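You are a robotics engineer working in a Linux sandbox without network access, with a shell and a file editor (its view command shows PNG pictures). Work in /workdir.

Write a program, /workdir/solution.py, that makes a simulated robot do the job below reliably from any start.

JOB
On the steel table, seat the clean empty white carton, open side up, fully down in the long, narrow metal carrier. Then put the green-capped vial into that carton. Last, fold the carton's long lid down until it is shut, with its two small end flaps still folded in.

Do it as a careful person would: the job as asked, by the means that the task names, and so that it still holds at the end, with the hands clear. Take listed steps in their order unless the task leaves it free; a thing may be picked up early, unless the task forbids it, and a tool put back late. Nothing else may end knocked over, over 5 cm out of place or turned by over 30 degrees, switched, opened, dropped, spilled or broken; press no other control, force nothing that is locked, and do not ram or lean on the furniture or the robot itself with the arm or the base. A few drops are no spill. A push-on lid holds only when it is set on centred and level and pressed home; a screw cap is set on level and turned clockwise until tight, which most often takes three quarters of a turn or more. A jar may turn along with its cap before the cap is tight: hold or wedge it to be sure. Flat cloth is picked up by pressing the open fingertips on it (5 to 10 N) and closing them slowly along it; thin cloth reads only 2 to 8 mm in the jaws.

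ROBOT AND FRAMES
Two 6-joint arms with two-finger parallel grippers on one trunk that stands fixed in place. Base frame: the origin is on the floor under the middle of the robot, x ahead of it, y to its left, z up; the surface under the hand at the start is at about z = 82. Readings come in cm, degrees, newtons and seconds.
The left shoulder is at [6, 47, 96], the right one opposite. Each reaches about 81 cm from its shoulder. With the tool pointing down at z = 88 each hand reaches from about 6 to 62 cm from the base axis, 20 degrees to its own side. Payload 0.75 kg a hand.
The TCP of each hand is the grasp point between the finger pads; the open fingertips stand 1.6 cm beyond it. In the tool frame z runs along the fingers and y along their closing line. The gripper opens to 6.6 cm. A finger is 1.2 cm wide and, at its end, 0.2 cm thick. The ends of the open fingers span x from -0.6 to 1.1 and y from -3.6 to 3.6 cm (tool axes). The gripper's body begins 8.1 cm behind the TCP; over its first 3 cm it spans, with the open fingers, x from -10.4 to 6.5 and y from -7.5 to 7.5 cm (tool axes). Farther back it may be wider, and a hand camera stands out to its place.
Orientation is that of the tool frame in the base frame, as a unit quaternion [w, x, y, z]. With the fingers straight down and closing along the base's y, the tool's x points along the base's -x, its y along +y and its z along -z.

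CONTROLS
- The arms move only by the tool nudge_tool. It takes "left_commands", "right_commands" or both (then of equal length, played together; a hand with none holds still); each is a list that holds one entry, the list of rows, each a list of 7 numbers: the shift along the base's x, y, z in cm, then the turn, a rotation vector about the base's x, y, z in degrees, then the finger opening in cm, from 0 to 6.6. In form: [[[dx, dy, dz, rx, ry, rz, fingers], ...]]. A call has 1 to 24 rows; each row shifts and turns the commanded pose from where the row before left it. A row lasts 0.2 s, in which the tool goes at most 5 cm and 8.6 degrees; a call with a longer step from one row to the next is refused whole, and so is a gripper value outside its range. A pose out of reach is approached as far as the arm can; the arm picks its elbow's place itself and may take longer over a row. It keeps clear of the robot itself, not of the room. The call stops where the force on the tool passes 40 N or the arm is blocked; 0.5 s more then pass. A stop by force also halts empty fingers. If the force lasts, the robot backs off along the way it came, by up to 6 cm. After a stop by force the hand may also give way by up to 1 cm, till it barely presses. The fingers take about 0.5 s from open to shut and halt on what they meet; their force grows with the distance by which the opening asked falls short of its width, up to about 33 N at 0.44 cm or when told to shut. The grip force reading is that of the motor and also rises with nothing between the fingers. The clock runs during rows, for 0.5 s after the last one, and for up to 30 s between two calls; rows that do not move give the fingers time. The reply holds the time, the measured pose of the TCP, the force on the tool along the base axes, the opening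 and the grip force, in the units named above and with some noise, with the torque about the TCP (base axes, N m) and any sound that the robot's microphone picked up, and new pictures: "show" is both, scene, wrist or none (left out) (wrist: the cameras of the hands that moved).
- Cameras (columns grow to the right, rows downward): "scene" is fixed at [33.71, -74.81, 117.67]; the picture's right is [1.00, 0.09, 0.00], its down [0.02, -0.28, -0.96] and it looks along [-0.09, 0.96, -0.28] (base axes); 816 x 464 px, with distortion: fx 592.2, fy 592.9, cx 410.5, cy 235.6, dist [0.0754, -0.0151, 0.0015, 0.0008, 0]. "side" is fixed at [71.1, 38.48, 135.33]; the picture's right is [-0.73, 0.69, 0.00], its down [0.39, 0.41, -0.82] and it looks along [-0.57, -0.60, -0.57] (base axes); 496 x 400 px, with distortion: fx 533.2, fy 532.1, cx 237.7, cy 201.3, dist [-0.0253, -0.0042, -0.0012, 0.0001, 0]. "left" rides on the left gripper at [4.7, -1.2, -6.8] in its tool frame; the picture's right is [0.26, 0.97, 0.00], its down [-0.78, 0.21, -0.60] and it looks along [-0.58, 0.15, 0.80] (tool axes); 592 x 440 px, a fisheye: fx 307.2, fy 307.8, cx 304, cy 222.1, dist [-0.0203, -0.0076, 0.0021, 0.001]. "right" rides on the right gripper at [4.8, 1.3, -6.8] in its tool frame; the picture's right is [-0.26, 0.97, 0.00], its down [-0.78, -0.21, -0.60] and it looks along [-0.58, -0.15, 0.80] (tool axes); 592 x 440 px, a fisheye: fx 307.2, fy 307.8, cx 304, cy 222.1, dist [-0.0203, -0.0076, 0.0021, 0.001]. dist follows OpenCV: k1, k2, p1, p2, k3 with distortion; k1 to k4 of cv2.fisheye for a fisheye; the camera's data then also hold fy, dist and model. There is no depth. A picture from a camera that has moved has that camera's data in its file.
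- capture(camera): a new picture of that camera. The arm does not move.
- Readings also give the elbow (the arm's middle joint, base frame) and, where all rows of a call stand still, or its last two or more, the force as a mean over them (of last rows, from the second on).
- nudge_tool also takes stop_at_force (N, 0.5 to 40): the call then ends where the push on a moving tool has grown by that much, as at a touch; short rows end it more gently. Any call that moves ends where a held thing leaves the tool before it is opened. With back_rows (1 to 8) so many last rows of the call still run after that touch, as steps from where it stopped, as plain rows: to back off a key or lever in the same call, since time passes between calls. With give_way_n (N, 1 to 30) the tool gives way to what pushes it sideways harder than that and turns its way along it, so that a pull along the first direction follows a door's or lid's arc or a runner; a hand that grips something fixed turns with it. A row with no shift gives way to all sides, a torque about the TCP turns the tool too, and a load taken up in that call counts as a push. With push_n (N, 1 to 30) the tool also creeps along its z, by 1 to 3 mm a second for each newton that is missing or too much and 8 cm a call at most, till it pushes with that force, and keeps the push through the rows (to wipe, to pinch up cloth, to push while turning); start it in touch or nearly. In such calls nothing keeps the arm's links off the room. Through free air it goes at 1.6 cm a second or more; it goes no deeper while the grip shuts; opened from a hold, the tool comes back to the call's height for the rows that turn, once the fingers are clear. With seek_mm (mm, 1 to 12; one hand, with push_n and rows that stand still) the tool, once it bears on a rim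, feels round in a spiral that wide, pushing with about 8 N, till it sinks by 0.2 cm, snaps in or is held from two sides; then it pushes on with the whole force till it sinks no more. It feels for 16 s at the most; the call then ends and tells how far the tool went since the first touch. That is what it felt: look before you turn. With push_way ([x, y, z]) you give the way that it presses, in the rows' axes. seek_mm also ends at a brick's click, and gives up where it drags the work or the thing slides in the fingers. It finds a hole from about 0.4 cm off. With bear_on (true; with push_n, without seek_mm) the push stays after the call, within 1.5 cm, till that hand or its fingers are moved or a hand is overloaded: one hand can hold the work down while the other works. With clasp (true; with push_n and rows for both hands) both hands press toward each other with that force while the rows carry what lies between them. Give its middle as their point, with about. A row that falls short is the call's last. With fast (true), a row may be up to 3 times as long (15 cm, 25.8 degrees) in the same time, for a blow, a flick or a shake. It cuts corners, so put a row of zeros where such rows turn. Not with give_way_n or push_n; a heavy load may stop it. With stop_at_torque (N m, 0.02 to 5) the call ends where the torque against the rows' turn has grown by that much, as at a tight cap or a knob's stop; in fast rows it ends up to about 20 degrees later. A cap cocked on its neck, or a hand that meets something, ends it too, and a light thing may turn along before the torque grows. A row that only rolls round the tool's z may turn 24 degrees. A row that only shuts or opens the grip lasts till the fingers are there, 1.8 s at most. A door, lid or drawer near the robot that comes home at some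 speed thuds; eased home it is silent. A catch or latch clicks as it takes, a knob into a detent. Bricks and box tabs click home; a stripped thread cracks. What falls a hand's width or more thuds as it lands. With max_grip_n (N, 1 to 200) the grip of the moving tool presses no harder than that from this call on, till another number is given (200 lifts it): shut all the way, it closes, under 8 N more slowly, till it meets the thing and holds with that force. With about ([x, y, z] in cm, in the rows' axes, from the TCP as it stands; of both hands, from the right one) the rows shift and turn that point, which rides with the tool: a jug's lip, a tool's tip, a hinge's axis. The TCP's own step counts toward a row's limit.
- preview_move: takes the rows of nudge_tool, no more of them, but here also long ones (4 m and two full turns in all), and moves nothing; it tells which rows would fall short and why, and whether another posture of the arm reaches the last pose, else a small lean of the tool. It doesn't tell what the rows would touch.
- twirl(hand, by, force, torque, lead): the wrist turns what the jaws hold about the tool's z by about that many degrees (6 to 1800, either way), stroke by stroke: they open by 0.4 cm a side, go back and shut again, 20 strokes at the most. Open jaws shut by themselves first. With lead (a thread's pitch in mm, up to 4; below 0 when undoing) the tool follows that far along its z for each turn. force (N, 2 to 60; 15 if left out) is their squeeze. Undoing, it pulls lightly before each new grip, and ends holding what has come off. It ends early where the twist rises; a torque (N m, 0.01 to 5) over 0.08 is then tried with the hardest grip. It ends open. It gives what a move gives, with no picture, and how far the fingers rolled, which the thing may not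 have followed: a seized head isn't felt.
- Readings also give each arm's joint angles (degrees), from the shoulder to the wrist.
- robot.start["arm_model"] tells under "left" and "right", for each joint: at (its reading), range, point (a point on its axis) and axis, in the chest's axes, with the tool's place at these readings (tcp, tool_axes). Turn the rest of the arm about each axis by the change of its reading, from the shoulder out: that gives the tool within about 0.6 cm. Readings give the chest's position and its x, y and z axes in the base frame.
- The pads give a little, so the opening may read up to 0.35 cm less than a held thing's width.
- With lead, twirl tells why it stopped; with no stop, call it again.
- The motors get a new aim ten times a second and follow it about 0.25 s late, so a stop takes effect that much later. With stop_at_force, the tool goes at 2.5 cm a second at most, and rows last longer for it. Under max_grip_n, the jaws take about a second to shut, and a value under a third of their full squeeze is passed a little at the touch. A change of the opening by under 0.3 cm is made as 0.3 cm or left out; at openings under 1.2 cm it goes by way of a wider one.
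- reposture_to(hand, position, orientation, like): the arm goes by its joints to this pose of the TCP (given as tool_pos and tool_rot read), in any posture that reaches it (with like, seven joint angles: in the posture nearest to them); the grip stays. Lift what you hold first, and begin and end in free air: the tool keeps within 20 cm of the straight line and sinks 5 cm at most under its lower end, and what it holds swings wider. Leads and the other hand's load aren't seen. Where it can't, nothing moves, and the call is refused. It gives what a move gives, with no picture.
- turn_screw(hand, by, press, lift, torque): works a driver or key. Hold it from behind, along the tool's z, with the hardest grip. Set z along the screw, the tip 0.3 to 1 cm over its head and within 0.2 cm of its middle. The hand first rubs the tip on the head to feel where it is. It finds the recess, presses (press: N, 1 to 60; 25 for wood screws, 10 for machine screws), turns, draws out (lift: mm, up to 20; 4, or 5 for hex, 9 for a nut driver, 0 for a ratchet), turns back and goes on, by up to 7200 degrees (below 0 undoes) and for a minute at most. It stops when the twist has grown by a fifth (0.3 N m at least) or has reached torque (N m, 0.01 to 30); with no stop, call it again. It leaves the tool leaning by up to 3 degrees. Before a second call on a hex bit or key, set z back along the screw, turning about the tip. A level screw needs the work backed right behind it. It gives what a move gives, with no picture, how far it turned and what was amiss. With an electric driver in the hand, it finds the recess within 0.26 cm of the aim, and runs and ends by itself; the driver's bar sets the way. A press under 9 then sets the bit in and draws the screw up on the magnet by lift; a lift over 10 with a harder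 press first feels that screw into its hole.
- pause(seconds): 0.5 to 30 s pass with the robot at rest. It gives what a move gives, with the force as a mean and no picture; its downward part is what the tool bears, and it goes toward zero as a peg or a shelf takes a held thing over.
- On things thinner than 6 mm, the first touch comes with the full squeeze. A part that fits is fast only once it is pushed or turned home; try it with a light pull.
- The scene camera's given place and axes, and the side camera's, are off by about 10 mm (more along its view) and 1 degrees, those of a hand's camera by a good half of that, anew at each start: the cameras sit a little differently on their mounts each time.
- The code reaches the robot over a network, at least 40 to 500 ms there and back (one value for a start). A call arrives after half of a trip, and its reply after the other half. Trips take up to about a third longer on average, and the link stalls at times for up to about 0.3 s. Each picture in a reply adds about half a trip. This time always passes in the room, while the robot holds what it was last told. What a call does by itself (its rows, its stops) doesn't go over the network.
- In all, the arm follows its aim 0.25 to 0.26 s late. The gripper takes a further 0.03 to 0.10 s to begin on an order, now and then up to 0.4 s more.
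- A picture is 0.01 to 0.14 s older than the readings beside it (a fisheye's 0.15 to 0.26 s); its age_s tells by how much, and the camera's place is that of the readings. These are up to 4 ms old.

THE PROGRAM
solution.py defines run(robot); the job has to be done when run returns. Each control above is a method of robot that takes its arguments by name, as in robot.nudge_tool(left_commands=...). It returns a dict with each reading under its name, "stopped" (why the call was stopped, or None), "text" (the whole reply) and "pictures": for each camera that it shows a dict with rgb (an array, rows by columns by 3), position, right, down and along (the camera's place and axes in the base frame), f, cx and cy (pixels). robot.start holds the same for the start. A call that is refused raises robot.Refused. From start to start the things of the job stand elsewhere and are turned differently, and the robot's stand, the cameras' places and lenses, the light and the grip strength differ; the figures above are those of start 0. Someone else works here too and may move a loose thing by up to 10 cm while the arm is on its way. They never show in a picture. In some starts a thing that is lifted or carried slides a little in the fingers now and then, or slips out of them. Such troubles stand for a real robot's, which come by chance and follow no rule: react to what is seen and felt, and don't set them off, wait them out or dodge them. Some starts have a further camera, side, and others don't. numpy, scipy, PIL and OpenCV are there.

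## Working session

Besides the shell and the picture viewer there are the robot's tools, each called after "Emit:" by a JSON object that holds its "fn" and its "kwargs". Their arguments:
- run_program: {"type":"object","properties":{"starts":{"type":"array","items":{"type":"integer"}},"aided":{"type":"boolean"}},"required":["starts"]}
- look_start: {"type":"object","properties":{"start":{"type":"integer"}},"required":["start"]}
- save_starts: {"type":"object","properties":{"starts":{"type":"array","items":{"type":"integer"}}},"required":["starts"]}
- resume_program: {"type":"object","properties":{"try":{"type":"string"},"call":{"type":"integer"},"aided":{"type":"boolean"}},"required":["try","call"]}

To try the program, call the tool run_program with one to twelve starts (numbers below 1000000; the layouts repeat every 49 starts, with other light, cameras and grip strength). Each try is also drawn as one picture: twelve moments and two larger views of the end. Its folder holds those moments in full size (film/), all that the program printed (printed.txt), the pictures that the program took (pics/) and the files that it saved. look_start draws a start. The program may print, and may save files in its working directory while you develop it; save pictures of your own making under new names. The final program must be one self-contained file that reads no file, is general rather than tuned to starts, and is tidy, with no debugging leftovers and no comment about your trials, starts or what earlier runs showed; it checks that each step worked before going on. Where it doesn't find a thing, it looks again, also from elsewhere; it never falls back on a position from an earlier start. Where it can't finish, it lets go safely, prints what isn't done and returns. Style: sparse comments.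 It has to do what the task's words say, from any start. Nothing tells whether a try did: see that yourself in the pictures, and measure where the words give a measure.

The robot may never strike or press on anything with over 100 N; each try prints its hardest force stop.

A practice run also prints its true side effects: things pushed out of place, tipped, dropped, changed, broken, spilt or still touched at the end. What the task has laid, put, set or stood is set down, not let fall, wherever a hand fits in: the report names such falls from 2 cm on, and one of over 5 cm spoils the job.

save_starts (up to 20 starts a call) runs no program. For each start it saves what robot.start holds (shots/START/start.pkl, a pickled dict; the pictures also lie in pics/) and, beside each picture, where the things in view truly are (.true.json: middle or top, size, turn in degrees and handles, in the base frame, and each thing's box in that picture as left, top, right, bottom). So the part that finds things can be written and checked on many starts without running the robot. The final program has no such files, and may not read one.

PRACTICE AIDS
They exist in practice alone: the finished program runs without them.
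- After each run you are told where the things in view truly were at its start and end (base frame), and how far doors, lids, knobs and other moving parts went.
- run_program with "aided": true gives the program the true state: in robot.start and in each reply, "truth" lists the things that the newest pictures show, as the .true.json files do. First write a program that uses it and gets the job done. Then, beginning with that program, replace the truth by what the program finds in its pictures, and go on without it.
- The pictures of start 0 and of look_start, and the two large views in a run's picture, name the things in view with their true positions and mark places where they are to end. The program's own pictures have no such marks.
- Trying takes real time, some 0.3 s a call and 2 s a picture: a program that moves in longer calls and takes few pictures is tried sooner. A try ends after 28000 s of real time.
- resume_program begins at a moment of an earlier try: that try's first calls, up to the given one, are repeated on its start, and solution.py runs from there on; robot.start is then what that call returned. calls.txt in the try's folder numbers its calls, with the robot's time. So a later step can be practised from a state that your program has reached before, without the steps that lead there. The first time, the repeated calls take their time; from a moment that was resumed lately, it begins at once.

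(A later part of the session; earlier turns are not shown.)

```bash
cd /workdir; cat dev/p3_vis.py
```

```text
from p2_arm import *


# ---------------------------------------------------------------- shapes

HALF_WIDTH, HALF_LENGTH, RIM = 1.86, 5.9, 4.02
HINGE = np.array([1.77, 0.0, 4.08])
LID_WIDTH, LID_OPEN = 3.86, 130
MOUTH = 3.0
PLATE, WALL_TOP = 0.37, 3.47
CAP_HEIGHT, CAP_SPAN, VIAL_RADIUS = 3.6, 1.55, 0.8


class Shape:
    """Straight edges to match in pictures, and the rectangles that may hide them."""

    def __init__(self, edges, faces=(), spacing=0.3):
        self.edges, self.faces = np.array(edges, float), np.array(faces, float).reshape(-1, 3, 3)
        points, directions, owner = [], [], []
        for i, (a, b) in enumerate(self.edges):
            n = max(2, round(norm(b - a) / spacing))
            points += [a + (b - a) * (k + 0.5) / n for k in range(n)]
            directions += [unit(b - a)] * n
            owner += [i] * n
        self.points, self.directions, self.owner = np.array(points), np.array(directions), np.array(owner)
        k = np.arange(len(points))
        self.near = (self.owner[:, None] == self.owner) * np.exp(-0.5 * ((k[:, None] - k) / 1.5) ** 2)
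        self.normals = np.cross(self.faces[:, 1], self.faces[:, 2])

    @cached_property
    def coarse(self):
        return Shape(self.edges, self.faces, 0.8)

    def joined(self, other, T):
        faces = np.concatenate([apply(T, other.faces[:, :1]), other.faces[:, 1:] @ T[:3, :3].T], 1)
        return Shape(np.concatenate([self.edges, apply(T, other.edges)]), np.concatenate([self.faces, faces]))

    def hides(self, eye, points):
        corner, u, v = self.faces.transpose(1, 0, 2)
        n, ray = self.normals, points - eye
        t = ((corner - eye) * n).sum(1) / (ray @ n.T + 1e-12)
        a = (((eye - corner) * u).sum(1) + t * (ray @ u.T)) / (u * u).sum(1)
        b = (((eye - corner) * v).sum(1) + t * (ray @ v.T)) / (v * v).sum(1)
        off = np.abs(points @ n.T - (corner * n).sum(1)) / norm(n, axis=1)
        return ((t > 0) & (t < 1) & (off > 0.03) & (np.abs(a - 0.5) < 0.5) & (np.abs(b - 0.5) < 0.5)).any(1)


def block(x, y0, y1, z0, z1, foot=True):
    corners = [(-x, y0), (x, y0), (x, y1), (-x, y1)]
    edges, faces = [], [[(-x, y0, z1), (2 * x, 0, 0), (0, y1 - y0, 0)]]
    for a, b in zip(corners, corners[1:] + corners[:1]):
        edges.append([(*a, z1), (*b, z1)])
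        if z1 - z0 > 0.6:
            edges.append([(*a, z0), (*a, z1)])
        if foot:
            edges.append([(*a, z0), (*b, z0)])
        faces.append([(*a, z0), (b[0] - a[0], b[1] - a[1], 0), (0, 0, z1 - z0)])
    return edges, faces


def lid_way(angle):
    return np.array([-np.cos(np.radians(angle)), 0, np.sin(np.radians(angle))])


@cache
def carton_shape(lid=LID_OPEN):
    """The carton: y along it, the lid's hinge on the +x side, the origin under its middle."""
    edges, faces = block(HALF_WIDTH, -HALF_LENGTH, HALF_LENGTH, 0, RIM)
    faces[0][0] = (-HALF_WIDTH, -HALF_LENGTH, RIM - 0.1)
    along, out = np.array([0, HALF_LENGTH, 0]), lid_way(lid) * LID_WIDTH
    a, b = HINGE - along, HINGE + along
    edges[3] = [a - [0.03, 0, 0], b - [0.03, 0, 0]]
    edges += [[a + out, b + out], [a, a + out], [b, b + out]]
    faces.append([a, 2 * along, out])
    for s in (-1, 1):
        edges += [[(-0.6, s * MOUTH, RIM), (1.6, s * MOUTH, RIM)], [(-1.76, s * 5.3, RIM), (-1.32, s * 3.6, RIM)]]
    return Shape(edges, faces)


def carrier_shape():
    """The carrier: a plate with two end walls and a block behind each."""
    parts = [block(2.33, -10.14, 10.14, 0, PLATE, foot=False),
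             block(2.3, -6.5, -6.15, PLATE, WALL_TOP), block(2.3, 6.15, 6.48, PLATE, WALL_TOP),
             block(2.06, -9.7, -6.5, PLATE, 2.08), block(2.06, 6.48, 9.7, PLATE, 1.1)]
    return Shape([e for edges, _ in parts for e in edges], [f for _, faces in parts for f in faces])


def finger_points(outline, gap, side):
    return np.array([(x, side * (gap / 2 + out), z) for x, out, z in outline])


FINGER_EDGES = [[(1.2, 1.135, -0.6), (0.8, 0.285, 1.4)], [(0.65, 0, 1.6), (-0.1, 0, 1.59)],
                [(-0.27, 0.02, 1.4), (-1.43, 0.33, -1.8)]]


# ---------------------------------------------------------------- pictures

class View:
    def __init__(self, picture, T=None):
        self.rgb = picture["rgb"]
        self.h, self.w = self.rgb.shape[:2]
        self.T = camera_pose(picture) if T is None else T
        self.f = np.array([picture["f"], picture.get("fy", picture["f"])])
        self.centre = np.array([picture["cx"], picture["cy"]])
        self.k = np.r_[picture.get("dist", []), np.zeros(5)]
        self.fisheye = picture.get("model") == "fisheye"
        smooth = cv2.GaussianBlur(self.rgb.astype(np.float32), (0, 0), 0.7)
        grey = smooth.mean(2)
        self.features = np.dstack([grey, (smooth[..., 0] - smooth[..., 2]) * 0.5, (smooth[..., 1] - grey) * 0.7])
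        self.free = np.pad(np.ones((self.h - 2, self.w - 2), np.uint8), 1)
        if self.fisheye:
            v, u = np.mgrid[:self.h, :self.w]
            self.free[np.hypot(u - self.centre[0], v - self.centre[1]) > self.f[0]] = 0
        self.maps = None
        self.block([])

    def block(self, clumps):
        """Leaves out what lies behind these clumps of points, given in the camera's frame."""
        for clump in clumps:
            cv2.fillConvexPoly(self.free, cv2.convexHull(self.pixels(clump).round().astype(np.int32)), 0)
        self.room = cv2.distanceTransform(self.free, cv2.DIST_L2, 3)

    def pixels(self, P):
        x, y, z, k = P[..., 0], P[..., 1], P[..., 2], self.k
        if self.fisheye:
            r = np.hypot(x, y) + 1e-9
            t = np.arctan2(r, z)
            u = t * t
            g = t * (1 + u * (k[0] + u * (k[1] + u * (k[2] + u * k[3])))) / r
            return np.stack([x * g, y * g], -1) * self.f + self.centre
        z = np.maximum(z, 1e-3)
        x, y = np.clip(x / z, -1.2, 1.2), np.clip(y / z, -1.2, 1.2)
        u = x * x + y * y
        g = 1 + u * (k[0] + u * (k[1] + u * k[4]))
        return np.stack([x * g + 2 * k[2] * x * y + k[3] * (u + 2 * x * x),
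                         y * g + k[2] * (u + 2 * y * y) + 2 * k[3] * x * y], -1) * self.f + self.centre

    def rays(self, uv):
        d = (np.asarray(uv, float) - self.centre) / self.f
        r = norm(d, axis=-1, keepdims=True) + 1e-9
        t, k = r, self.k
        for _ in range(8):
            u = t * t
            t = r / (1 + u * (k[0] + u * (k[1] + u * (k[2] + u * k[3]) * self.fisheye)))
        t = t if self.fisheye else np.arctan(t)
        return np.concatenate([d * np.sin(t) / r, np.cos(t)], -1) @ self.T[:3, :3].T

    def where(self, points):
        return self.pixels(apply(inv(self.T), points))

    def shows(self, points, margin=3):
        return sample(self.room, self.where(np.reshape(points, (-1, 3)))) > margin

    def project(self, shape, T):
        C = inv(self.T) @ T
        P = apply(C, shape.points)
        uv = self.pixels(P)
        tangent = (self.pixels(P + 0.02 * shape.directions @ C[:3, :3].T) - uv) / 0.02
        scale = norm(tangent, axis=1) + 1e-9
        return P, uv, tangent[:, ::-1] * [1, -1] / scale[:, None], scale

    def unhidden(self, shape, T, others=()):
        hidden = [other.hides(apply(inv(U), self.T[:3, 3]), apply(inv(U) @ T, shape.points))
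                  for other, U in [(shape, T), *others]]
        return ~np.any(hidden, 0)

    def visible(self, shape, T, uv, others=()):
        return (sample(self.room, uv) > 3) & self.unhidden(shape, T, others)

    def edge_maps(self):
        if self.maps is None:
            y, x = np.mgrid[-8:9, -8:9]
            inside, maps = self.room > 4, []
            for a in np.arange(12) * np.pi / 12:
                n, t = x * np.cos(a) + y * np.sin(a), y * np.cos(a) - x * np.sin(a)
                kernel = n * np.exp(-n * n / 2 - t * t / 24)
                g = cv2.filter2D(self.features, -1, (kernel / (kernel * n).sum()).astype(np.float32))
                maps.append(np.einsum("ijk,ijk->ij", g, g) * inside)
            maps = np.array(maps)
            maps *= maps >= 0.5 * maps.max(0)
            maps = np.array([cv2.GaussianBlur(cv2.dilate(m / (m + 4), np.ones((3, 3))), (0, 0), 1.2) for m in maps])
            self.maps = (maps - cv2.GaussianBlur(maps.mean(0), (0, 0), 8)) * inside
        return self.maps


def sample(image, uv):
    uv = np.asarray(uv, np.float32)
    found = cv2.remap(image, uv.reshape(-1, uv.shape[-2], 2), None, cv2.INTER_LINEAR)
    return found.reshape(uv.shape[:-1] + image.shape[2:])


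def edge_candidates(view, shape, T, reach, others):
    """For each point of the shape: the picture's edges across it, and how a twist of the shape moves it."""
    P, uv, n, scale = view.project(shape, T)
    seen = view.visible(shape, T, uv, others)
    offsets = np.arange(-reach - 1, reach + 1.01, 0.5)
    across = uv[:, None] + offsets[:, None] * n[:, None]
    profile = sample(view.features, across)
    slope = (profile[:, 4:] - profile[:, :-4]) / 2 * (sample(view.room, across[:, 2:-2]) > 2.5)[..., None]
    near = shape.near[seen] * seen
    near = (near / near.sum(1, keepdims=True)).astype(np.float32)
    g = norm((near @ slope.reshape(len(slope), -1)).reshape(-1, *slope.shape[1:]), axis=2)
    before, middle, after = g[:, :-2], g[:, 1:-1], g[:, 2:]
    peak = (middle >= before) & (middle > after)
    place = offsets[3:-3] + peak * 0.25 * (before - after) / np.minimum(before - 2 * middle + after, -1e-6)
    moves = np.stack([((view.pixels(P + 0.01 * e) - uv) * n).sum(1) / 0.01 for e in (inv(view.T) @ T)[:3, :3].T], 1)
    jacobian = np.c_[np.radians(np.cross(shape.points, moves)), moves]
    return place, peak * middle ** 2 / (middle ** 2 + 6), jacobian[seen], np.minimum(1, scale[seen] * 0.06)


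def fit(pairs, start, turn_sd, shift_sd, reaches=(6, 4, 3, 2), others=()):
    """Fits one pose to (view, shape) pairs; the deviations are about and along the base's axes.
    Returns the share of the edges that the pictures bear out, and the pose."""
    axes = np.kron(np.eye(2), start[:3, :3])
    prior = axes.T @ np.diag(np.r_[turn_sd, shift_sd] ** -2.0) @ axes
    T = start
    for reach in reaches:
        found = [edge_candidates(view, shape, T, reach, others) for view, shape in pairs]
        place, strength, A, worth = map(np.concatenate, zip(*found))
        if len(A) < 12:
            return 0.0, T
        back = np.r_[rotvec(T[:3, :3].T @ start[:3, :3]), T[:3, :3].T @ (start[:3, 3] - T[:3, 3])]
        x = np.zeros(6)
        for blur in np.geomspace(reach * 0.5, max(reach * 0.2, 0.7), 6):
            w = strength * np.exp(-0.5 * ((place - (A @ x)[:, None]) / blur) ** 2)
            total = w.sum(1)
            weight = worth * total / (total + 0.15) / (4 * blur ** 2)
            wanted = (w * place).sum(1) / (total + 1e-9)
            x = np.linalg.solve(A.T @ (A * weight[:, None]) + prior, A.T @ (weight * wanted) + prior @ back)
        T = T @ pose(rot(x[:3]), x[3:])
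    hits = (strength * np.exp(-0.5 * (place - (A @ x)[:, None]) ** 2)).max(1)
    return float(hits @ worth / (worth.sum() + 5)), T


def slide(view, shape, T, half, turns, others=()):
    """Slides the shape about on its level round T. Returns a (score, pose) for each turn, the best first."""
    maps = view.edge_maps()
    step = norm(T[:3, 3] - view.T[:3, 3]) / view.f[0] * 3.5
    n = int(np.ceil(half / step))
    grid = (np.mgrid[-n:n + 1, -n:n + 1].reshape(2, -1) * step).astype(np.float32)
    found = []
    for turn in turns:
        U = pose(rz(turn) @ T[:3, :3], T[:3, 3])
        P, uv, normal, scale = view.project(shape, U)
        seen = view.unhidden(shape, U, others)
        if seen.sum() < 10:
            continue
        P, uv, normal = P[seen], uv[seen].astype(np.float32) + 0.5, normal[seen]
        worth = np.minimum(1, scale[seen] * step / 3.5).astype(np.float32)
        moves = np.stack([view.pixels(P + e) - view.pixels(P - e) for e in view.T[:2, :3]], -1).astype(np.float32) / 2
        u = np.clip(uv[:, :1] + moves[:, 0] @ grid, 0, view.w - 1).astype(np.int32)
        v = np.clip(uv[:, 1:] + moves[:, 1] @ grid, 0, view.h - 1).astype(np.int32)
        bins = np.round(np.arctan2(normal[:, 1], normal[:, 0]) / np.pi * 12).astype(np.int32) % 12
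        scores = worth @ maps.ravel()[(bins[:, None] * view.h + v) * view.w + u]
        best = scores.argmax()
        U[:2, 3] += grid[:, best]
        found.append((float(scores[best] / (worth.sum() + 0.1 * len(shape.points))), U))
    return sorted(found, key=first, reverse=True)


def rate(view, shape, poses):
    """How well the picture's edges bear out each of these like poses."""
    maps, T = view.edge_maps(), poses[len(poses) // 2]
    _, _, normal, scale = view.project(shape, T)
    seen = view.unhidden(shape, T)
    C = inv(view.T) @ poses
    uv = view.pixels(shape.points[seen] @ C[:, :3, :3].transpose(0, 2, 1) + C[:, None, :3, 3]) + 0.5
    u, v = np.clip(uv, 0, [view.w - 1, view.h - 1]).astype(np.int32).transpose(2, 0, 1)
    bins = np.round(np.arctan2(normal[seen, 1], normal[seen, 0]) / np.pi * 12).astype(np.int32) % 12
    return maps[bins, v, u] @ np.minimum(1, scale[seen] * 0.06)


def distinct(found, count):
    kept = []
    for score, T in sorted(found, key=first, reverse=True):
        if len(kept) < count and all(far > 2.5 or turn > 20 for far, turn in (apart(T, U) for _, U in kept)):
            kept.append((score, T))
    return kept


def match(view, shape, guess, half, turns, others=(), tilt_sd=3.0, height_sd=1.0):
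    """The best (score, pose) of the shape near the guess."""
    starts = slide(view, shape.coarse, guess, half, turns, others)[:2]
    fits = [fit([(view, shape)], T, [tilt_sd, tilt_sd, 5], [1, 1, height_sd], others=others) for _, T in starts]
    return max(fits, key=first, default=(0.0, guess))


def recognise(view, shape, guesses, others=()):
    """The best (score, pose) of the shape near the guesses, from a camera that may nod by some degrees."""
    best, eye = (0.0, guesses[0]), pose(p=view.T[:3, 3])
    axis = unit(cross(guesses[0][:3, 3] - eye[:3, 3], UP))
    for angle in (0, -3, 3, -6, 6):
        if best[0] < 0.75:
            nod = eye @ pose(rot(axis * angle)) @ inv(eye)
            best = max(best, *(match(view, shape, nod @ T, 3.0, range(-9, 10, 3), others) for T in guesses), key=first)
    return max(best, match(view, shape, best[1], 1.0, (0,), others), key=first)


def scan(view, shape, tiles, half, count=4):
    """Looks for the shape at any turn round each of the tiles' poses."""
    found = []
    for T in tiles:
        corners = apply(pose(p=T[:3, 3]), [(0, 0, 2), (4, 4, 2), (-4, 4, 2), (4, -4, 2), (-4, -4, 2)])
        if view.shows(corners).sum() >= 2:
            found += distinct(slide(view, shape.coarse, T, half, range(0, 360, 6))[:8], 2)
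    found = [match(view, shape, T, 1.5, (-3, 0, 3), tilt_sd=2.0) for _, T in distinct(found, 2 * count)]
    return distinct(found, count)


def find_mount(mount, shots):
    """The hand camera's true place on the hand, from the fingers in (picture, opening) shots."""
    grid = np.mgrid[-1.3:1.31:0.1, -1.3:1.31:0.1, -2.7:2.71:0.18].reshape(3, -1).T
    pairs, scores = [], -0.002 * ((grid / [0.33, 0.33, 0.75]) ** 2).sum(1)
    for picture, gap in shots:
        view = View(picture, np.eye(4))
        edges = [apply(inv(mount), finger_points(edge, gap, s)[::-s]) for s in (1, -1) for edge in FINGER_EDGES]
        pairs.append((view, Shape(edges, spacing=0.1)))
        rough = Shape(edges, spacing=0.4)
        outward = view.project(rough, np.eye(4))[2]
        uv = view.pixels(rough.points + grid[:, None])
        light = np.log(view.features[..., 0] + 10)
        contrast = sample(light, uv + 3 * outward) - sample(light, uv - 3 * outward)
        scores = scores + np.clip(contrast, -0.3, 0.9).mean(1) / len(shots)
    _, T = fit(pairs, pose(p=grid[scores.argmax()]), [0.05] * 3, [1] * 3, (4, 3))
    score, T = fit(pairs, pose(p=T[:3, 3]), [0.4] * 3, [1] * 3, (3, 2, 2))
    return mount @ inv(T), score
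```

```bash
cd /workdir; cat dev/p6_scene.py
```

```text
from p5_plan import *


# ---------------------------------------------------------------- finding things

CARTON, CARRIER = carton_shape(LID_OPEN), carrier_shape()
TILES = [on_table(x, y) for x in range(23, 64, 10) for y in range(-25, 26, 10)]


def grounded(view, T):
    """The pose turned about the camera till it stands on the table."""
    eye = view.T[:3, 3]
    ray = T[:3, 3] - eye
    return on_table(*(eye[:2] + unit(ray[:2]) * np.sqrt(max(1, ray @ ray - (eye[2] - TABLE) ** 2))), yaw_of(T))


def alike(A, B):
    return norm(A[:2, 3] - B[:2, 3]) < 4.5 and abs(wrap(yaw_of(A) - yaw_of(B), 180)) < 15


def round_about(T):
    return [on_table(T[0, 3] + x, T[1, 3] + y) for x in (-9, 0, 9) for y in (-9, 0, 9)]


def held_pose(view, shape, carton):
    """The (score, pose) of the carton in a pinch, in which it can slide and pitch only in the plane of its wall."""
    view.T = inv(carton) @ view.T

    def refine(T):
        return fit([(view, shape)], T, [4, 0.7, 0.7], [0.06, 0.4, 0.4], (10, 7, 4, 3))
    score, T = refine(np.eye(4))
    if score < 0.7:
        pivot = pose(p=3 * UP)
        turns = [pivot @ pose(rx(a)) @ inv(pivot) for a in np.arange(-20, 21, 2)]
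        poses = np.array([shifted(U, [0, y, z]) for U in turns
                          for y in np.arange(-1.5, 1.51, 0.1) for z in np.arange(-1.2, 1.21, 0.12)])
        best = [refine(poses[i]) for i in np.argsort(-rate(view, shape.coarse, poses))[:30:6]]
        score, T = max((score + 0.05, T), *best, key=first)
    view.T = carton @ view.T
    return score, carton @ T


def find_lid(view, carton, lid, others):
    """The (score, pose, lid angle) that suits the picture best; the known angle stands unless another is clearly better."""
    angles = range(0 if is_covered(view, carton) else 35, 166, 5)
    fits = {a: fit([(view, carton_shape(a))], carton, [1] * 3, [0.2] * 3, (4, 3, 2), others) for a in angles}
    log("lids", scores=np.array([s for s, _ in fits.values()]))
    lid = max(fits, key=lambda a: fits[a][0] + 0.03 * (a == lid))
    return *fits[lid], lid


def find_seated(view, carrier, seat, lid):
    """The (carrier's pose, carton's pose in it, lid angle) if the carton stands flat on the carrier's plate."""
    shape = carton_shape(lid)
    _, K = recognise(view, CARRIER.joined(shape, seat), [carrier])
    _, K = match(view, CARRIER, K, 0.5, (0,), [(shape, K @ seat)], 0.5, 0.1)
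    _, C = match(view, shape, K @ seat, 1.5, (-3, 0, 3), [(CARRIER, K)], 0.5, 0.1)
    _, C, lid = find_lid(view, C, lid, [(CARRIER, K)])
    shape, seat = carton_shape(lid), flattened(inv(K) @ C, PLATE)
    _, K = fit([(view, CARRIER.joined(shape, seat))], K, [2] * 3, [0.5] * 3, (3, 2))
    under, K1 = fit([(view, CARRIER)], K, [0.5] * 3, [0.2, 0.2, 0.1], (3, 2), [(shape, K @ seat)])
    over, C = fit([(view, shape)], K @ seat, [3] * 3, [1] * 3, (4, 3, 2), [(CARRIER, K)])
    far, turn = apart(C, K @ seat)
    log("seated", view=view, T=K, seat=seat, rel=np.r_[seat[:2, 3], wrap(yaw_of(seat), 180)], s=np.r_[under, over, far, turn], lid=lid)
    if under > 0.5 and over > 0.52 and far < 0.8 and turn < 5 and abs(seat[1, 3]) < 0.8 and is_white(view, C):
        return K, seat, lid


class Scene:
    """What is known of the things on the table, and the looks that tell it."""

    def __init__(self, robot):
        self.robot = robot
        self.hands = [Hand(robot, side) for side in ("left", "right")]
        self.carton = self.carrier = self.vial = None
        self.lid, self.lying, self.filled = LID_OPEN, False, []
        pictures = robot.start["pictures"]
        self.fixed = [name for name in ("scene", "side") if name in pictures]
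        self.first_views = [View(pictures[name]) for name in self.fixed] + [h.view(pictures[h.side]) for h in self.hands]

    def get_ready(self):
        for hand in self.hands:
            hand.park()
            if hand.mount_score < 0.85:
                shots = [(self.robot.start["pictures"][hand.side], self.robot.start[hand.side + "_opening"])]
                hand.mount, hand.mount_score = find_mount(hand.nominal, shots + [(hand.picture(), hand.gap)])
        for name in ("carrier", "carton"):
            setattr(self, name, next(iter(self.sightings(self.first_views, self.shape(name), TILES)), None))
        self.vial = next(iter(self.caps(self.first_views)), None)

    def shape(self, name):
        return CARRIER if name == "carrier" else carton_shape(self.lid)

    def beside(self, name):
        other = "carton" if name == "carrier" else "carrier"
        return [] if getattr(self, other) is None else [(self.shape(other), getattr(self, other))]

    def use(self, hand):
        for other in self.hands:
            if other is not hand:
                other.park()
        return hand

    def fixed_views(self):
        return [View(self.robot.capture(camera=name)["pictures"][name]) for name in self.fixed]

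    def overviews(self):
        """Sets of pictures of the table, each from somewhere else."""
        self.use(None)
        yield self.fixed_views()
        for x, y in [(28, 12), (28, -12), (40, 16), (40, -12), (16, 2)]:
            hand = self.use(self.hands[int(y < 0)])
            hand.travel(pose(pointing(hand.heading(np.array([x, y])) / 3, 10), [x, y, TABLE + 22]))
            yield [hand.look()]

    def look_at(self, points, along=None, margin=2.5):
        """Takes a picture of the points with the hand that gets there best."""
        best = np.inf, None, None
        for hand, tilt in product(self.hands, (0, 10, 20, 30, 45)):
            for heading in hand.heading(points.mean(0)) + np.arange(-90, 91, 15):
                G = vantage(pointing(heading, tilt), points, margin, 12)
                askew = 0 if along is None else np.sin(np.radians(heading - along)) ** 2
                cost = hand.strain(G) + (tilt / 20) ** 2 + 2 * askew + 0.7 * hand.parked
                best = min(best, (cost, hand, G), key=first)
        _, hand, G = best
        if hand is None:
            return None, None
        self.use(hand).travel(G)
        return hand, hand.look()

    def sightings(self, views, shape, tiles):
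        found = []
        for view in views:
            for score, T in scan(view, shape, tiles, 5.5):
                if shape is not CARRIER and score > 0.55 and is_filled(view, T):
                    self.note_filled(grounded(view, T))
                elif score > 0.5:
                    found.append((score, grounded(view, T)))
        found = [(score, T) for score, T in found if not any(alike(T, F) for F in self.filled)]
        pooled = [(sum((s - 0.45) ** 2 for s, U in found if alike(T, U)) + score / 100, T) for score, T in found]
        kept = []
        for _, T in sorted(pooled, key=first, reverse=True):
            if not any(alike(T, U) for U in kept):
                kept.append(T)
        return kept

    def note_filled(self, T, close=False):
        if close:
            self.filled = [F for F in self.filled if not alike(F, T)]
        if not any(alike(F, T) for F in self.filled):
            self.filled.append(T)

    def check_filled(self, view):
        for F in self.filled:
            if view.shows(apply(F, CARTON.points)).mean() > 0.7:
                score, T = match(view, CARTON, F, 3.5, range(-9, 10, 3), tilt_sd=1.5, height_sd=0.4)
                if score > 0.55 and is_filled(view, T):
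                    self.note_filled(flattened(T), close=True)

    def in_carrier(self):
        """Whether the carton is in or on the carrier, seated or not."""
        if self.carton is None or self.carrier is None:
            return False
        x, y, _ = np.abs(apply(inv(self.carrier) @ self.carton, CARTON_POINTS[:27])).T
        return bool(((x < 1.8) & (y < 9.5)).any())

    def seat_error(self):
        """How far the carton is off the carrier's middle line; infinite unless it is flat down between the walls."""
        if not self.in_carrier():
            return np.inf
        T = inv(self.carrier) @ self.carton
        x, y, z = T[:3, 3]
        flat = abs(y) < 0.8 and abs(z - PLATE) < 0.5 and tilt_of(T) < 5
        return abs(x) + 0.05 * abs(wrap(yaw_of(T), 180)) if flat else np.inf

    def find_carrier(self, view):
        """The carrier's pose if it is near where it is thought to be, either way round."""
        others = self.beside("carrier")
        score, T = recognise(view, CARRIER, [self.carrier], others)
        if not self.in_carrier():
            score, T = max((score + 0.02, T), match(view, CARRIER, T @ pose(rz(180)), 1.5, (-2, 0, 2), others), key=first)
        log("recognise", view=view, shape=CARRIER, T=T, score=score, guess=self.carrier)
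        if score > 0.55 and view.shows(apply(T, CARRIER.points)).mean() > 0.55:
            return T

    def find_carton(self, view, guesses):
        """The empty carton's pose if it is near one of the guesses; notes how its lid stands."""
        others, found = self.beside("carton"), []
        for lid in (self.lid, 145, 110):
            if all(score < 0.75 for score, _, _ in found):
                found.append(find_lid(view, recognise(view, carton_shape(lid), guesses, others)[1], self.lid, others))
        score, T, lid = max(found, key=first)
        log("recognise", view=view, shape=CARTON, T=T, score=score, guess=guesses[0], lid=lid)
        if score > 0.58 and view.shows(apply(T, carton_shape(lid).points)).mean() > 0.55:
            if is_filled(view, T):
                self.note_filled(grounded(view, T), close=True)
            elif is_white(view, T):
                self.lid = lid
                return T

    def study(self, hand, view, name):
        """Finds the thing anew in a view of all of it, and trues the hand's readings on what stands flat on the table."""
        if not self.in_carrier():
            T = self.find_carrier(view) if name == "carrier" else self.find_carton(view, [self.carton])
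            if T is not None:
                setattr(self, name, hand.level(view, T, TABLE))
                self.check_filled(view)
            return T is not None
        seat = inv(self.carrier) @ self.carton
        seated = find_seated(view, self.carrier, flattened(seat, PLATE), self.lid)
        T, seat, self.lid = seated or (self.find_carrier(view), seat, self.lid)
        if T is None:
            return False
        self.carrier = hand.level(view, T, TABLE)
        self.carton = self.carrier @ seat
        self.check_filled(view)
        if seated or name == "carrier":
            return True
        perched = [flattened(self.carton) @ pose(rx(a), [0, 0, PLATE + abs(a) / 10]) for a in (-16, -8, 0, 8, 16)]
        T = self.find_carton(view, [self.carton] + perched)
        if T is not None:
            self.carton = T
        return T is not None

    def outline(self, name):
        """The points that a view of the thing has to hold."""
        names = ("carrier", "carton") if self.in_carrier() else (name,)
        return np.concatenate([apply(getattr(self, n), self.shape(n).points) for n in names])

    def locate(self, name):
        """Looks closely at the likeliest places of the carton or the carrier till one bears out."""
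        last = getattr(self, name)
        elsewhere = (T for views in self.overviews() for T in self.sightings(views, self.shape(name), TILES)[:2])
        for guess in chain([] if last is None else [last], elsewhere):
            for _ in range(2):
                setattr(self, name, guess)
                hand, view = self.look_at(self.outline(name), yaw_of(guess) + 90)
                if hand is None:
                    break
                if self.study(hand, view, name):
                    return
                if name == "carton":
                    self.lid = LID_OPEN
                guess = next(iter(self.sightings([view], self.shape(name), round_about(guess))), None)
                if guess is None:
                    break
        setattr(self, name, None)
        raise Trouble("the %s isn't found" % name)

    def sight(self, hand, R, name):
        """Looks at a thing with the hand turned as it will be for the work, which cancels the arm's errors."""
        places = [(abs(lean) / 6 + abs(aside) / 1.5, shifted(vantage(R @ ry(lean), self.outline(name), 1.0), aside * R[:, 1]))
                  for lean, aside in product(range(-30, 31, 5), range(-6, 7, 2)) if (R @ ry(lean))[2, 2] < -0.55]
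        _, place = min(places, key=lambda pair: pair[0] + max(1, hand.strain(pair[1])))
        log("sight", cost=_, strain=hand.strain(place))
        hand.opening = OPEN
        self.use(hand).travel(place)
        view = hand.look()
        if not self.study(hand, view, name):
            raise Trouble("the %s is no longer where it was" % name)
        return view

    def refine(self, view, name, half=0.9, least=0.45):
        """Takes the thing's pose from a close view of a part of it."""
        score, T = match(view, self.shape(name), getattr(self, name), half, (-2, 0, 2), self.beside(name), 0.7, 0.25)
        log("refine", view=view, shape=self.shape(name), T=T, score=score, guess=getattr(self, name))
        if score < least:
            raise Trouble("the %s is no longer where it was" % name)
        setattr(self, name, T)

    def carrier_marks(self):
        """Where each of the fixed cameras shows the carrier."""
        return [recognise(view, CARRIER, [self.carrier]) for view in self.fixed_views()]

    def carrier_left(self, marks):
        """Whether no fixed camera shows the carrier at its mark, and one shows it elsewhere."""
        left = False
        for view, (score, mark) in zip(self.fixed_views(), marks):
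            here, _ = fit([(view, CARRIER)], mark, [0.3] * 3, [0.2] * 3, (2,))
            log("mark", view=view, T=mark, score=score, here=here)
            if here > max(0.45, 0.75 * score):
                return False
            left |= any(there > max(0.55, here + 0.1) and norm(T[:2, 3] - mark[:2, 3]) > 1
                        for there, T in scan(view, CARRIER, round_about(mark), 5.5))
        return left

    def caps(self, views):
        found = []
        for view in views:
            eye = view.T[:3, 3]
            for cap, height in product(green_caps(view), (CAP_HEIGHT, VIAL_RADIUS)):
                far = (TABLE + height - eye[2]) / cap.ray[2]
                odd = abs(np.log(norm(cap.point - eye) / abs(far)))
                x, y, _ = eye + far * cap.ray
                if far > 0 and odd < 0.35 and 12 < x < 70 and abs(y) < 42:
                    found.append((-odd - 0.1 * (height < 1) - far / 500, on_table(x, y)))
        return [T for _, T in distinct(found, 3)]

    def see_vial(self, hand, view, within):
        """Takes the vial's pose from the nearest cap. A lying vial's frame has x along it."""
        def off(cap):
            return norm(cap.point[:2] - self.vial[:2, 3])
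        cap = min((cap for cap in green_caps(view) if -1.5 < cap.point[2] - TABLE < 6.5), key=off, default=None)
        log("vial", view=view, cap=cap and cap.point)
        if cap is None or off(cap) > within:
            return False
        middle, yaw = cap.point, yaw_of(self.vial)
        self.lying = lies(cap)
        if self.lying:
            way = body_way(view, cap)
            middle, yaw = middle + 1.65 * way, yaw + wrap(angle_about(UP, self.vial[:3, 0], way), 180)
            log("lying", middle=middle, yaw=yaw)
        self.vial = on_table(*middle[:2], yaw)
        if within < 5:
            hand.offset = hand.offset + UP * (TABLE + (VIAL_RADIUS if self.lying else CAP_HEIGHT) - cap.point[2])
        return True

    def locate_vial(self):
        last = self.vial
        elsewhere = (T for views in self.overviews() for T in self.caps(views))
        for guess in chain([] if last is None else [last], elsewhere):
            self.vial = guess
            hand, view = self.look_at(apply(guess, VIAL_POINTS), margin=4)
            if hand and self.see_vial(hand, view, 14):
                return view
        self.vial = last
        raise Trouble("the vial isn't found")

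    def obstacles(self, *names):
        boxes = {"carton": CARTON_BOXES, "carrier": CARRIER_BOXES, "vial": VIAL_BOXES}
        known = [(getattr(self, name), boxes[name]) for name in names]
        return [(F, FILLED_BOXES) for F in self.filled] + [(T, b) for T, b in known if T is not None]

    def free_spots(self, points, yaws, obstacles):
        """Places on the table among the known things."""
        near = min(T[0, 3] for T in (self.carton, self.carrier, self.vial) if T is not None)
        for x, y, yaw in product(np.arange(near, near + 17, 3), range(-9, 16, 3), yaws):
            T = on_table(x, y, yaw)
            P = apply(T, points)
            if P[:, 0].min() > near - 2.5 and lack(P, obstacles, 2.0) <= 0:
                yield T
```

```bash
cd /workdir; cat dev/p4_hand.py dev/p5_plan.py
```

```text
from p3_vis import *


# ---------------------------------------------------------------- colours

Cap = namedtuple("Cap", "point ray wide roundness")


def green_caps(view):
    """The green blobs of a picture, each placed where a cap would look that big. A label's band beside a cap is left out."""
    excess = view.features[..., 2]
    green = excess / 0.7 / (view.features[..., 0] + 19) * view.free
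    _, labels, stats, _ = cv2.connectedComponentsWithStats((green > 0.14).astype(np.uint8))
    caps = []
    for i in 1 + np.argsort(-stats[1:, 4]):
        if not 15 < stats[i, 4] < 12000:
            continue
        blob = labels == i
        around = cv2.dilate(blob.astype(np.uint8), np.ones((5, 5))) > 0
        v, u = np.nonzero(around & (excess > 0.45 * np.median(excess[blob])))
        rays = view.rays(np.c_[u, v])
        ray = unit(rays.mean(0))
        across = unit(cross(ray, view.T[:3, 1]))
        axes = np.array([across, cross(ray, across)])
        flat = (rays / (rays @ ray)[:, None]) @ axes.T
        spread, ways = np.linalg.eigh(np.cov(flat.T))
        low, high = (flat @ ways).min(0), (flat @ ways).max(0)
        beside = any(norm(cross(cap.point - view.T[:3, 3], ray)) < 3.5 for cap in caps)
        if spread[0] > 0.05 * spread[1] and not beside:
            ray = unit(ray + ways @ (low + high) / 2 @ axes)
            width = (high - low).max() + 0.9 / view.f[0]
            caps.append(Cap(view.T[:3, 3] + ray * CAP_SPAN / width, ray, ways[:, 1] @ axes, np.sqrt(spread[0] / spread[1])))
    return caps


def lies(cap):
    """Whether the cap is too low and too narrow for a standing vial's."""
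    standing = min(1, -cap.ray[2] + 0.3 * norm(cap.ray[:2]))
    return (cap.point[2] - TABLE - 2.2) / 1.4 + (cap.roundness / standing - 0.85) / 0.2 < 0


def body_way(view, cap):
    """The way from a lying vial's cap to its foot: square to the cap, on the side that shows more detail."""
    grey = np.log(view.features[..., 0] + 10)
    detail = np.hypot(*np.gradient(grey)).clip(0, 0.05)
    way = unit(cross(cap.wide, UP))
    body = np.array([a * way + b * cross(way, UP) for a in np.linspace(0.8, 3.2, 13) for b in np.linspace(-0.8, 0.8, 9)])
    return way * max((1, -1), key=lambda s: share(view, detail, cap.point + s * body))


def holds_vial(view, carton):
    """Whether a green cap is seen through the carton's mouth."""
    for cap in green_caps(view):
        point, ray = apply(inv(carton), cap.point), cap.ray @ carton[:3, :3]
        x, y, _ = point + ray * (RIM - point[2]) / ray[2]
        log("inside", at=np.r_[x, y, point[2]])
        if abs(x) < HALF_WIDTH and abs(y) < MOUTH + 0.2 and -4 < point[2] < RIM + 1.2:
            return True
    return False


def share(view, mask, points):
    seen = view.shows(points)
    return sample(mask.astype(np.float32), view.where(points))[seen].mean() if seen.any() else 0.0


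def patch(T, x, y, z):
    return apply(T, [(a, b, z) for a in np.linspace(-x, x, 7) for b in np.linspace(*y, 15)])


def is_white(view, carton):
    """Whether the carton's top is bright at both ends, which the bare carrier isn't."""
    grey = view.features[..., 0]
    ends = np.concatenate([patch(carton, 1.0, (3.5 * s, 5.3 * s), RIM) for s in (-1, 1)])
    return share(view, grey > 0.95 * np.median(grey[view.free > 0]), ends) > 0.65


def is_covered(view, carton):
    """Whether the carton's top is evenly bright, with no mouth to be seen."""
    top = patch(carton, 1.2, (-5, 5), RIM)
    grey = sample(view.features[..., 0], view.where(top))[view.shows(top)]
    return len(grey) > 20 and grey.std() < 0.12 * grey.mean()


def is_filled(view, carton):
    blue = -view.features[..., 1] * 2 / (view.features[..., 0] + 19) > 0.45
    return share(view, blue, patch(carton, 1.6, (-5.5, 5.5), 3.9)) > 0.04


# ---------------------------------------------------------------- hands

TIP_MIDDLE = np.array([0.28, 0, TIP])
# Cuts through a finger in the tool's frame: z, x from, x to, and how far its two faces lie out from the opening.
FINGER_CUTS = np.array([(-8, -2.4, 2.2, 0.5, 4.2), (-4.5, -2.4, 2.2, 0.5, 3.6), (-3.2, -1.9, 2.0, 0.3, 2.9),
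                        (-1.7, -1.4, 1.4, 0.1, 1.6), (-0.6, -1.0, 1.2, 0, 1.14), (TIP, -0.2, 0.76, 0, 0.2)])
BODY = [(x, y * w, z) for x, w, z in [(6.7, 3.2, -6.5), (5, 3.2, -6.2), (3.3, 3.2, -7), (-10.4, 3, -8.1), (-6, 3, -8.1),
                                      (0, 7.5, -8.1), (0, 5.5, -6.3)] for y in (-1, 0, 1)]
CLEAR = 9.0


def finger_corners(gap, z):
    low, high, inner, outer = (np.interp(z, FINGER_CUTS[:, 0], column) for column in FINGER_CUTS.T[1:])
    return np.array([[np.c_[x, s * (gap / 2 + y), z] for x in (low, high) for y in (inner, outer)] for s in (-1, 1)])


def finger_clumps(gap):
    corners = finger_corners(gap, np.linspace(-7, TIP, 16))
    return [finger[:, i:i + 2].reshape(-1, 3) for finger in corners for i in range(15)]


@cache
def tool_points(gap):
    """Points on the fingers and the gripper's body."""
    return np.concatenate([finger_corners(gap, np.linspace(-4.5, TIP, 32)).reshape(-1, 3), BODY])


def pointing(heading, tilt):
    """The tool pointing down and tilted toward the heading, with its camera behind."""
    return rz(heading) @ ry(-tilt) @ DOWN


def tip_at(R, point):
    return pose(R, point - R @ TIP_MIDDLE)


def vantage(R, points, margin, height=CLEAR):
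    """The pose from which the hand camera has all the points before it."""
    P, height = points @ R, height + 5 * norm(R[:2, 2]) ** 2
    foot = R @ [P[:, 0].max() + margin - 4.7, (P[:, 1].min() + P[:, 1].max()) / 2, P[:, 2].mean()]
    return pose(R, foot + R[:, 2] * ((TABLE + height - foot[2]) / R[2, 2] - TIP))


class Hand(Arm):
    def __init__(self, robot, side):
        super().__init__(robot, side)
        self.home = pose(DOWN, [28, np.sign(self.chain.shoulder[1]) * 38, TABLE + 25])
        self.parked = False
        self.mount, self.mount_score = find_mount(self.nominal, [(robot.start["pictures"][side], self.gap)])

    def view(self, picture):
        view = View(picture, self.T @ self.mount)
        view.block([apply(inv(self.mount), clump) for clump in finger_clumps(self.gap)])
        return view

    def picture(self):
        self.send([], 1)
        picture = self.robot.capture(camera=self.side)["pictures"][self.side]
        self.reading = camera_pose(picture) @ inv(self.nominal)
        return picture

    def look(self):
        return self.view(self.picture())

    def level(self, view, T, height):
        """Corrects the readings and the view so that the thing at T stands upright at its height."""
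        before = self.T
        self.skew = levelling(T) @ self.skew
        self.offset = self.offset + UP * (height - (self.T @ inv(before) @ T)[2, 3])
        view.T = self.T @ self.mount
        return self.T @ inv(before) @ T

    def strain(self, *goals):
        """How awkward the worst of these poses is: a straight elbow makes the arm stop and stray."""
        worst = 0
        for goal in goals:
            q = self.solve(goal)
            if q is None or q[2] < 36 or q[4] < 20 or abs(q[5]) > 163 or abs(q[3]) > 100:
                return np.inf
            worst = max(worst, (max(0, 60 - q[2]) / 8) ** 2 + (q[5] / 150) ** 4)
        return worst

    def heading(self, point):
        x, y = point[:2] - self.chain.shoulder[:2]
        return np.degrees(np.arctan2(y, x))

    def perch(self, T):
        """A pose over T and all that stands on the table."""
        inward = rz(self.heading(T[:3, 3])) @ [-1, 0, 0]
        over = raised(T, max(0, TABLE + 15 - T[2, 3]))
        return min((shifted(over, inward * d) for d in range(0, 13, 2)), key=lambda U: max(2, self.strain(U)))

    def travel(self, goal):
        self.parked = False
        far, turn = apart(self.T, goal)
        if far < 12 and turn < 25 and self.T[2, 3] > TABLE + CLEAR + 1 and not self.adrift:
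            return self.move(goal, step=1.5)
        self.withdraw()
        self.glide(self.perch(self.T), step=2)
        for _ in range(3):
            if self.adrift:
                self.sync()
            if self.swing(self.perch(goal)):
                return self.move(goal, step=1.5)
        raise Trouble("the arm is blocked")

    def move(self, *goals, step=1.0):
        if not self.glide(*goals, step=step):
            raise Trouble("the arm was stopped: %s" % self.reply["stopped"])

    def withdraw(self):
        """Straight up out of whatever the fingers are in."""
        for height in (6, 8, CLEAR + TIP):
            goal = backed(self.T, TABLE + height - self.T[2, 3])
            if goal[2, 3] > self.T[2, 3] + 0.5 and self.solve(goal, 1) is not None:
                self.glide(goal)

    def park(self):
        if not self.parked:
            self.travel(self.home)
            self.parked = True

    def level_path(self, start, goal):
        """Poses from start to goal that keep a held thing upright, turning the way that the wrist allows."""
        turn = yaw_of(goal[:3, :3] @ start[:3, :3].T)
        ends = apply(start, self.chain.wrist), apply(goal, self.chain.wrist)
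        for way in (turn, turn - 360 * np.sign(turn)):
            rest = rotvec((rz(way) @ start[:3, :3]).T @ goal[:3, :3])
            path = []
            for t in np.linspace(0, 1, 2 + int(max(abs(way) / 10, norm(ends[1] - ends[0]) / 3))):
                R = rz(way * t) @ start[:3, :3] @ rot(rest * t)
                path.append(pose(R, ends[0] + t * (ends[1] - ends[0]) - R @ self.chain.wrist))
            joints = [self.solve(T, 2) for T in path]
            if all(q is not None for q in joints) and np.abs(np.diff(joints, axis=0)).max() < 45:
                return path
        raise Trouble("there is no level way there")
from p4_hand import *


# ---------------------------------------------------------------- room to move

# Boxes in a thing's own frame: x from, x to, y from, y to, top.
LID_BOXES = [(1.77 + 0.64 * r, 4.3, -5.9, 5.9, 4.2 + 0.77 * r) for r in np.linspace(0, LID_WIDTH, 14)]
CARTON_BOXES = np.array([(-1.9, -1.8, -5.9, 5.9, RIM), (-1.9, 1.9, -5.9, -MOUTH, RIM), (-1.9, 1.9, MOUTH, 5.9, RIM)] + LID_BOXES)
CARRIER_BOXES = np.array([(-2.4, 2.4, -10.2, 10.2, PLATE), (-2.4, 2.4, -6.5, -6.2, WALL_TOP),
                          (-2.4, 2.4, 6.2, 6.5, WALL_TOP), (-2.1, 2.1, -9.8, -6.5, 2.3), (-2.1, 2.1, 6.5, 9.8, 2.3)])
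FILLED_BOXES = np.array([(-1.9, 1.9, -5.9, 5.9, 4.2), (-1.8, 1.8, -7.1, -5.8, 6.9), (-1.8, 1.8, 5.8, 7.1, 6.9)] + LID_BOXES)
VIAL_BOXES = np.array([(-0.8, 0.8, -0.8, 0.8, 3.8)])
CARTON_POINTS = np.array([(x, y, z) for x, z in [(-1.9, 0), (0, 0), (1.9, 0), (3, 5.3), (4.3, 6.9)]
                          for y in np.linspace(-5.9, 5.9, 9)])
VIAL_POINTS = np.array([(x, y, 0) for x in (-0.8, 0.8) for y in (-0.8, 0.8)])


def lack(points, obstacles, margin):
    """How far the points must rise to be clear of the (pose, boxes) obstacles."""
    worst = TABLE - points[:, 2].min()
    for T, boxes in obstacles:
        x, y, z = apply(inv(T), points).T[:, :, None]
        over = (x > boxes[:, 0] - margin) & (x < boxes[:, 1] + margin) & (y > boxes[:, 2] - margin) & (y < boxes[:, 3] + margin)
        if over.any():
            worst = max(worst, (boxes[:, 4] - z)[over].max())
    return worst


# ---------------------------------------------------------------- grips and routes

PINCH, VIAL_OPEN, VIAL_FREE = 2.2, 3.6, 2.2
CARRY = 6.0
RELAY = 6.0
SEATED, CENTRED = 1.0, 0.5

Grip = namedtuple("Grip", "cost T")
Leg = namedtuple("Leg", "cost hand grip source target")


def carton_grips():
    """Pinches on the wall opposite the lid, the hand leaning along the carton, as near the camera's end as the flap allows."""
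    grips = []
    for side, tilt in product((1, -1), range(-20, 46, 5)):
        c, s = np.cos(np.radians(tilt)), np.sin(np.radians(tilt))
        back = min(1.6, 2.5 - 0.9 / c - 1.8 * s)
        T = tip_at(pointing(90 * side, tilt), [-HALF_WIDTH, -side * back, RIM - 1.8 * c])
        grips.append(Grip(((tilt - 5) / 18) ** 2, T))
    return grips


def lid_grips(lid):
    """Pinches on the open lid, to draw the carton out of a place where its wall can't be reached."""
    grips = []
    for side, tilt, back in product((1, -1), range(0, 46, 10), (1.5, 3.5)):
        point = HINGE + lid_way(lid) * (LID_WIDTH - 2 * np.cos(np.radians(tilt))) + [0, -side * back, 0]
        grips.append(Grip(5 + back / 2 + (tilt / 18) ** 2, tip_at(ry(lid - 90) @ pointing(90 * side, tilt), point)))
    return grips


def by_lid(grip):
    return abs(grip[2, 1]) > 0.05


def vial_grips(lying):
    height, beyond = (VIAL_RADIUS + 0.1, 0.5) if lying else (3.0, 0.9)
    turns = [(tilt, pointing(0, tilt)) for tilt in (range(-20, 36, 5) if lying else range(0, 46, 5))]
    return [Grip((tilt / 22) ** 2, tip_at(R, height * UP + beyond * R[:, 2])) for tilt, R in turns]


def vial_places(carton, lying):
    if lying:
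        return [(0, carton @ pose(rz(turn), 2.3 * UP)) for turn in (90, -90)]
    return [(0.3 * abs(y) + abs(x), carton @ pose(rz(turn), [x, y, 0.35]))
            for x, y in [(0, 0), (0.4, 0), (0, 1.5), (0, -1.5)] for turn in range(0, 360, 15)]


def best_place(hand, grip, places, gap, obstacles, margin=0.8, drop=0.0):
    """The (cost, pose) of the easiest of the (cost, pose) places with this grip; a thing may be let go from up to drop higher."""
    best = np.inf, None
    for cost, T in places:
        G = T @ grip.T
        if cost < best[0]:
            cost += hand.strain(G, raised(G, CARRY))
        if cost < best[0]:
            short = max(0, lack(apply(G, tool_points(gap)), obstacles, margin))
            cost += 4 * short + 8 * max(0, short - drop)
            best = min(best, (cost, raised(T, min(short, drop))), key=first)
    return best


def best_leg(hands, grips, take, put):
    legs = [Leg(np.inf, None, None, None, None)]
    for hand, grip in product(hands, grips):
        bound = min(leg.cost for leg in legs) - grip.cost
        taking, source = take(hand, grip) if bound > 0 else (np.inf, None)
        if taking < bound:
            putting, target = put(hand, grip)
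            legs.append(Leg(grip.cost + taking + putting, hand, grip.T, source, target))
    return min(legs, key=lambda leg: leg.cost)


def route(hands, grips, take, put, stops):
    """The first leg of the easiest way, direct or by a stop on the table; take, put and the stops rate a hand and grip."""
    grips = sorted(grips, key=lambda grip: grip.cost)
    best = best_leg(hands, grips, take, put)
    cost, direct = best.cost, True
    if cost > RELAY:
        take, put = remembered(take), remembered(put)
        for stop in stops():
            rest = best_leg(hands, grips, put, stop).cost + RELAY
            leg = best_leg(hands, grips, take, stop) if rest < cost else None
            if leg and leg.cost + rest < cost:
                best, cost, direct = leg, leg.cost + rest, False
    if cost == np.inf:
        raise Trouble("it is out of reach")
    return best._replace(cost=cost), direct


def remembered(rate):
    known = {}

    def recall(hand, grip):
        key = hand.side, id(grip)
        if key not in known:
            known[key] = rate(hand, grip)
        return known[key]
    return recall


def lid_push(R, along, angle, off=0.0):
    """The pose in the carton's frame at which the shut fingers touch the back of the lid.
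    They slide toward the hinge as it shuts, so that they bear down on the carton and don't shove it."""
    way, out = lid_way(angle), lid_way(angle + 90)
    radius = np.interp(angle, (30, 105), (2.0, 3.1))
    points = (tool_points(0.0)[:-len(BODY)] - TIP_MIDDLE) @ R.T
    depth = (-points @ out)[points @ way < LID_WIDTH - radius].max()
    return tip_at(R, HINGE + [0, along, 0] + radius * way + (depth + off) * out)


def astride(R, along, lid, front, height, gap=OPEN):
    """The pose in the carton's frame with one fingertip at the given place before the carton and the other behind the lid.
    The wider the lid stands and the fingers are, the more the hand leans with the lid."""
    lean = np.interp(lid, (120, 130, 140, 150, 165), (0, 6, 13, 20, 28)) * max(0, gap - 4.7) / (OPEN - 4.7)
    return tip_at(ry(lean) @ R, [front, along, height + lean / 90] + ry(lean)[:, 0] * gap / 2)


def over_lid(R, along, lid):
    T = astride(R, along, lid, -1.5, 4.9)
    return backed(T, (3.6 if lid > 115 else 4.6) + OPEN * abs(T[2, 1]))


def plan_fold(hands, carton, lid, obstacles):
    """The easiest (cost, hand, turn in the carton's frame, place along the lid) for folding the lid."""
    best = np.inf, None, None, None
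    for tilt, side, along, hand in product(range(0, 46, 5), (1, -1), (0, 1, 2, 3), hands):
        R, along = pointing(90 * side, tilt), -side * along
        wide = [carton @ T for T in (over_lid(R, along, lid), astride(R, along, lid, -1.5, 4.9), astride(R, along, lid, -2.4, 3))]
        cost = (tilt / 25) ** 2 + abs(along) / 3
        if cost < best[0]:
            cost += hand.strain(*wide, *(carton @ tip_at(R, [x, along, 10]) for x in (0, 3.8)))
        if cost < best[0]:
            cost += 8 * max(0, lack(np.concatenate([apply(T, tool_points(OPEN)) for T in wide]), obstacles, 0.5))
            best = min(best, (cost, hand, R, along), key=first)
    return best
```

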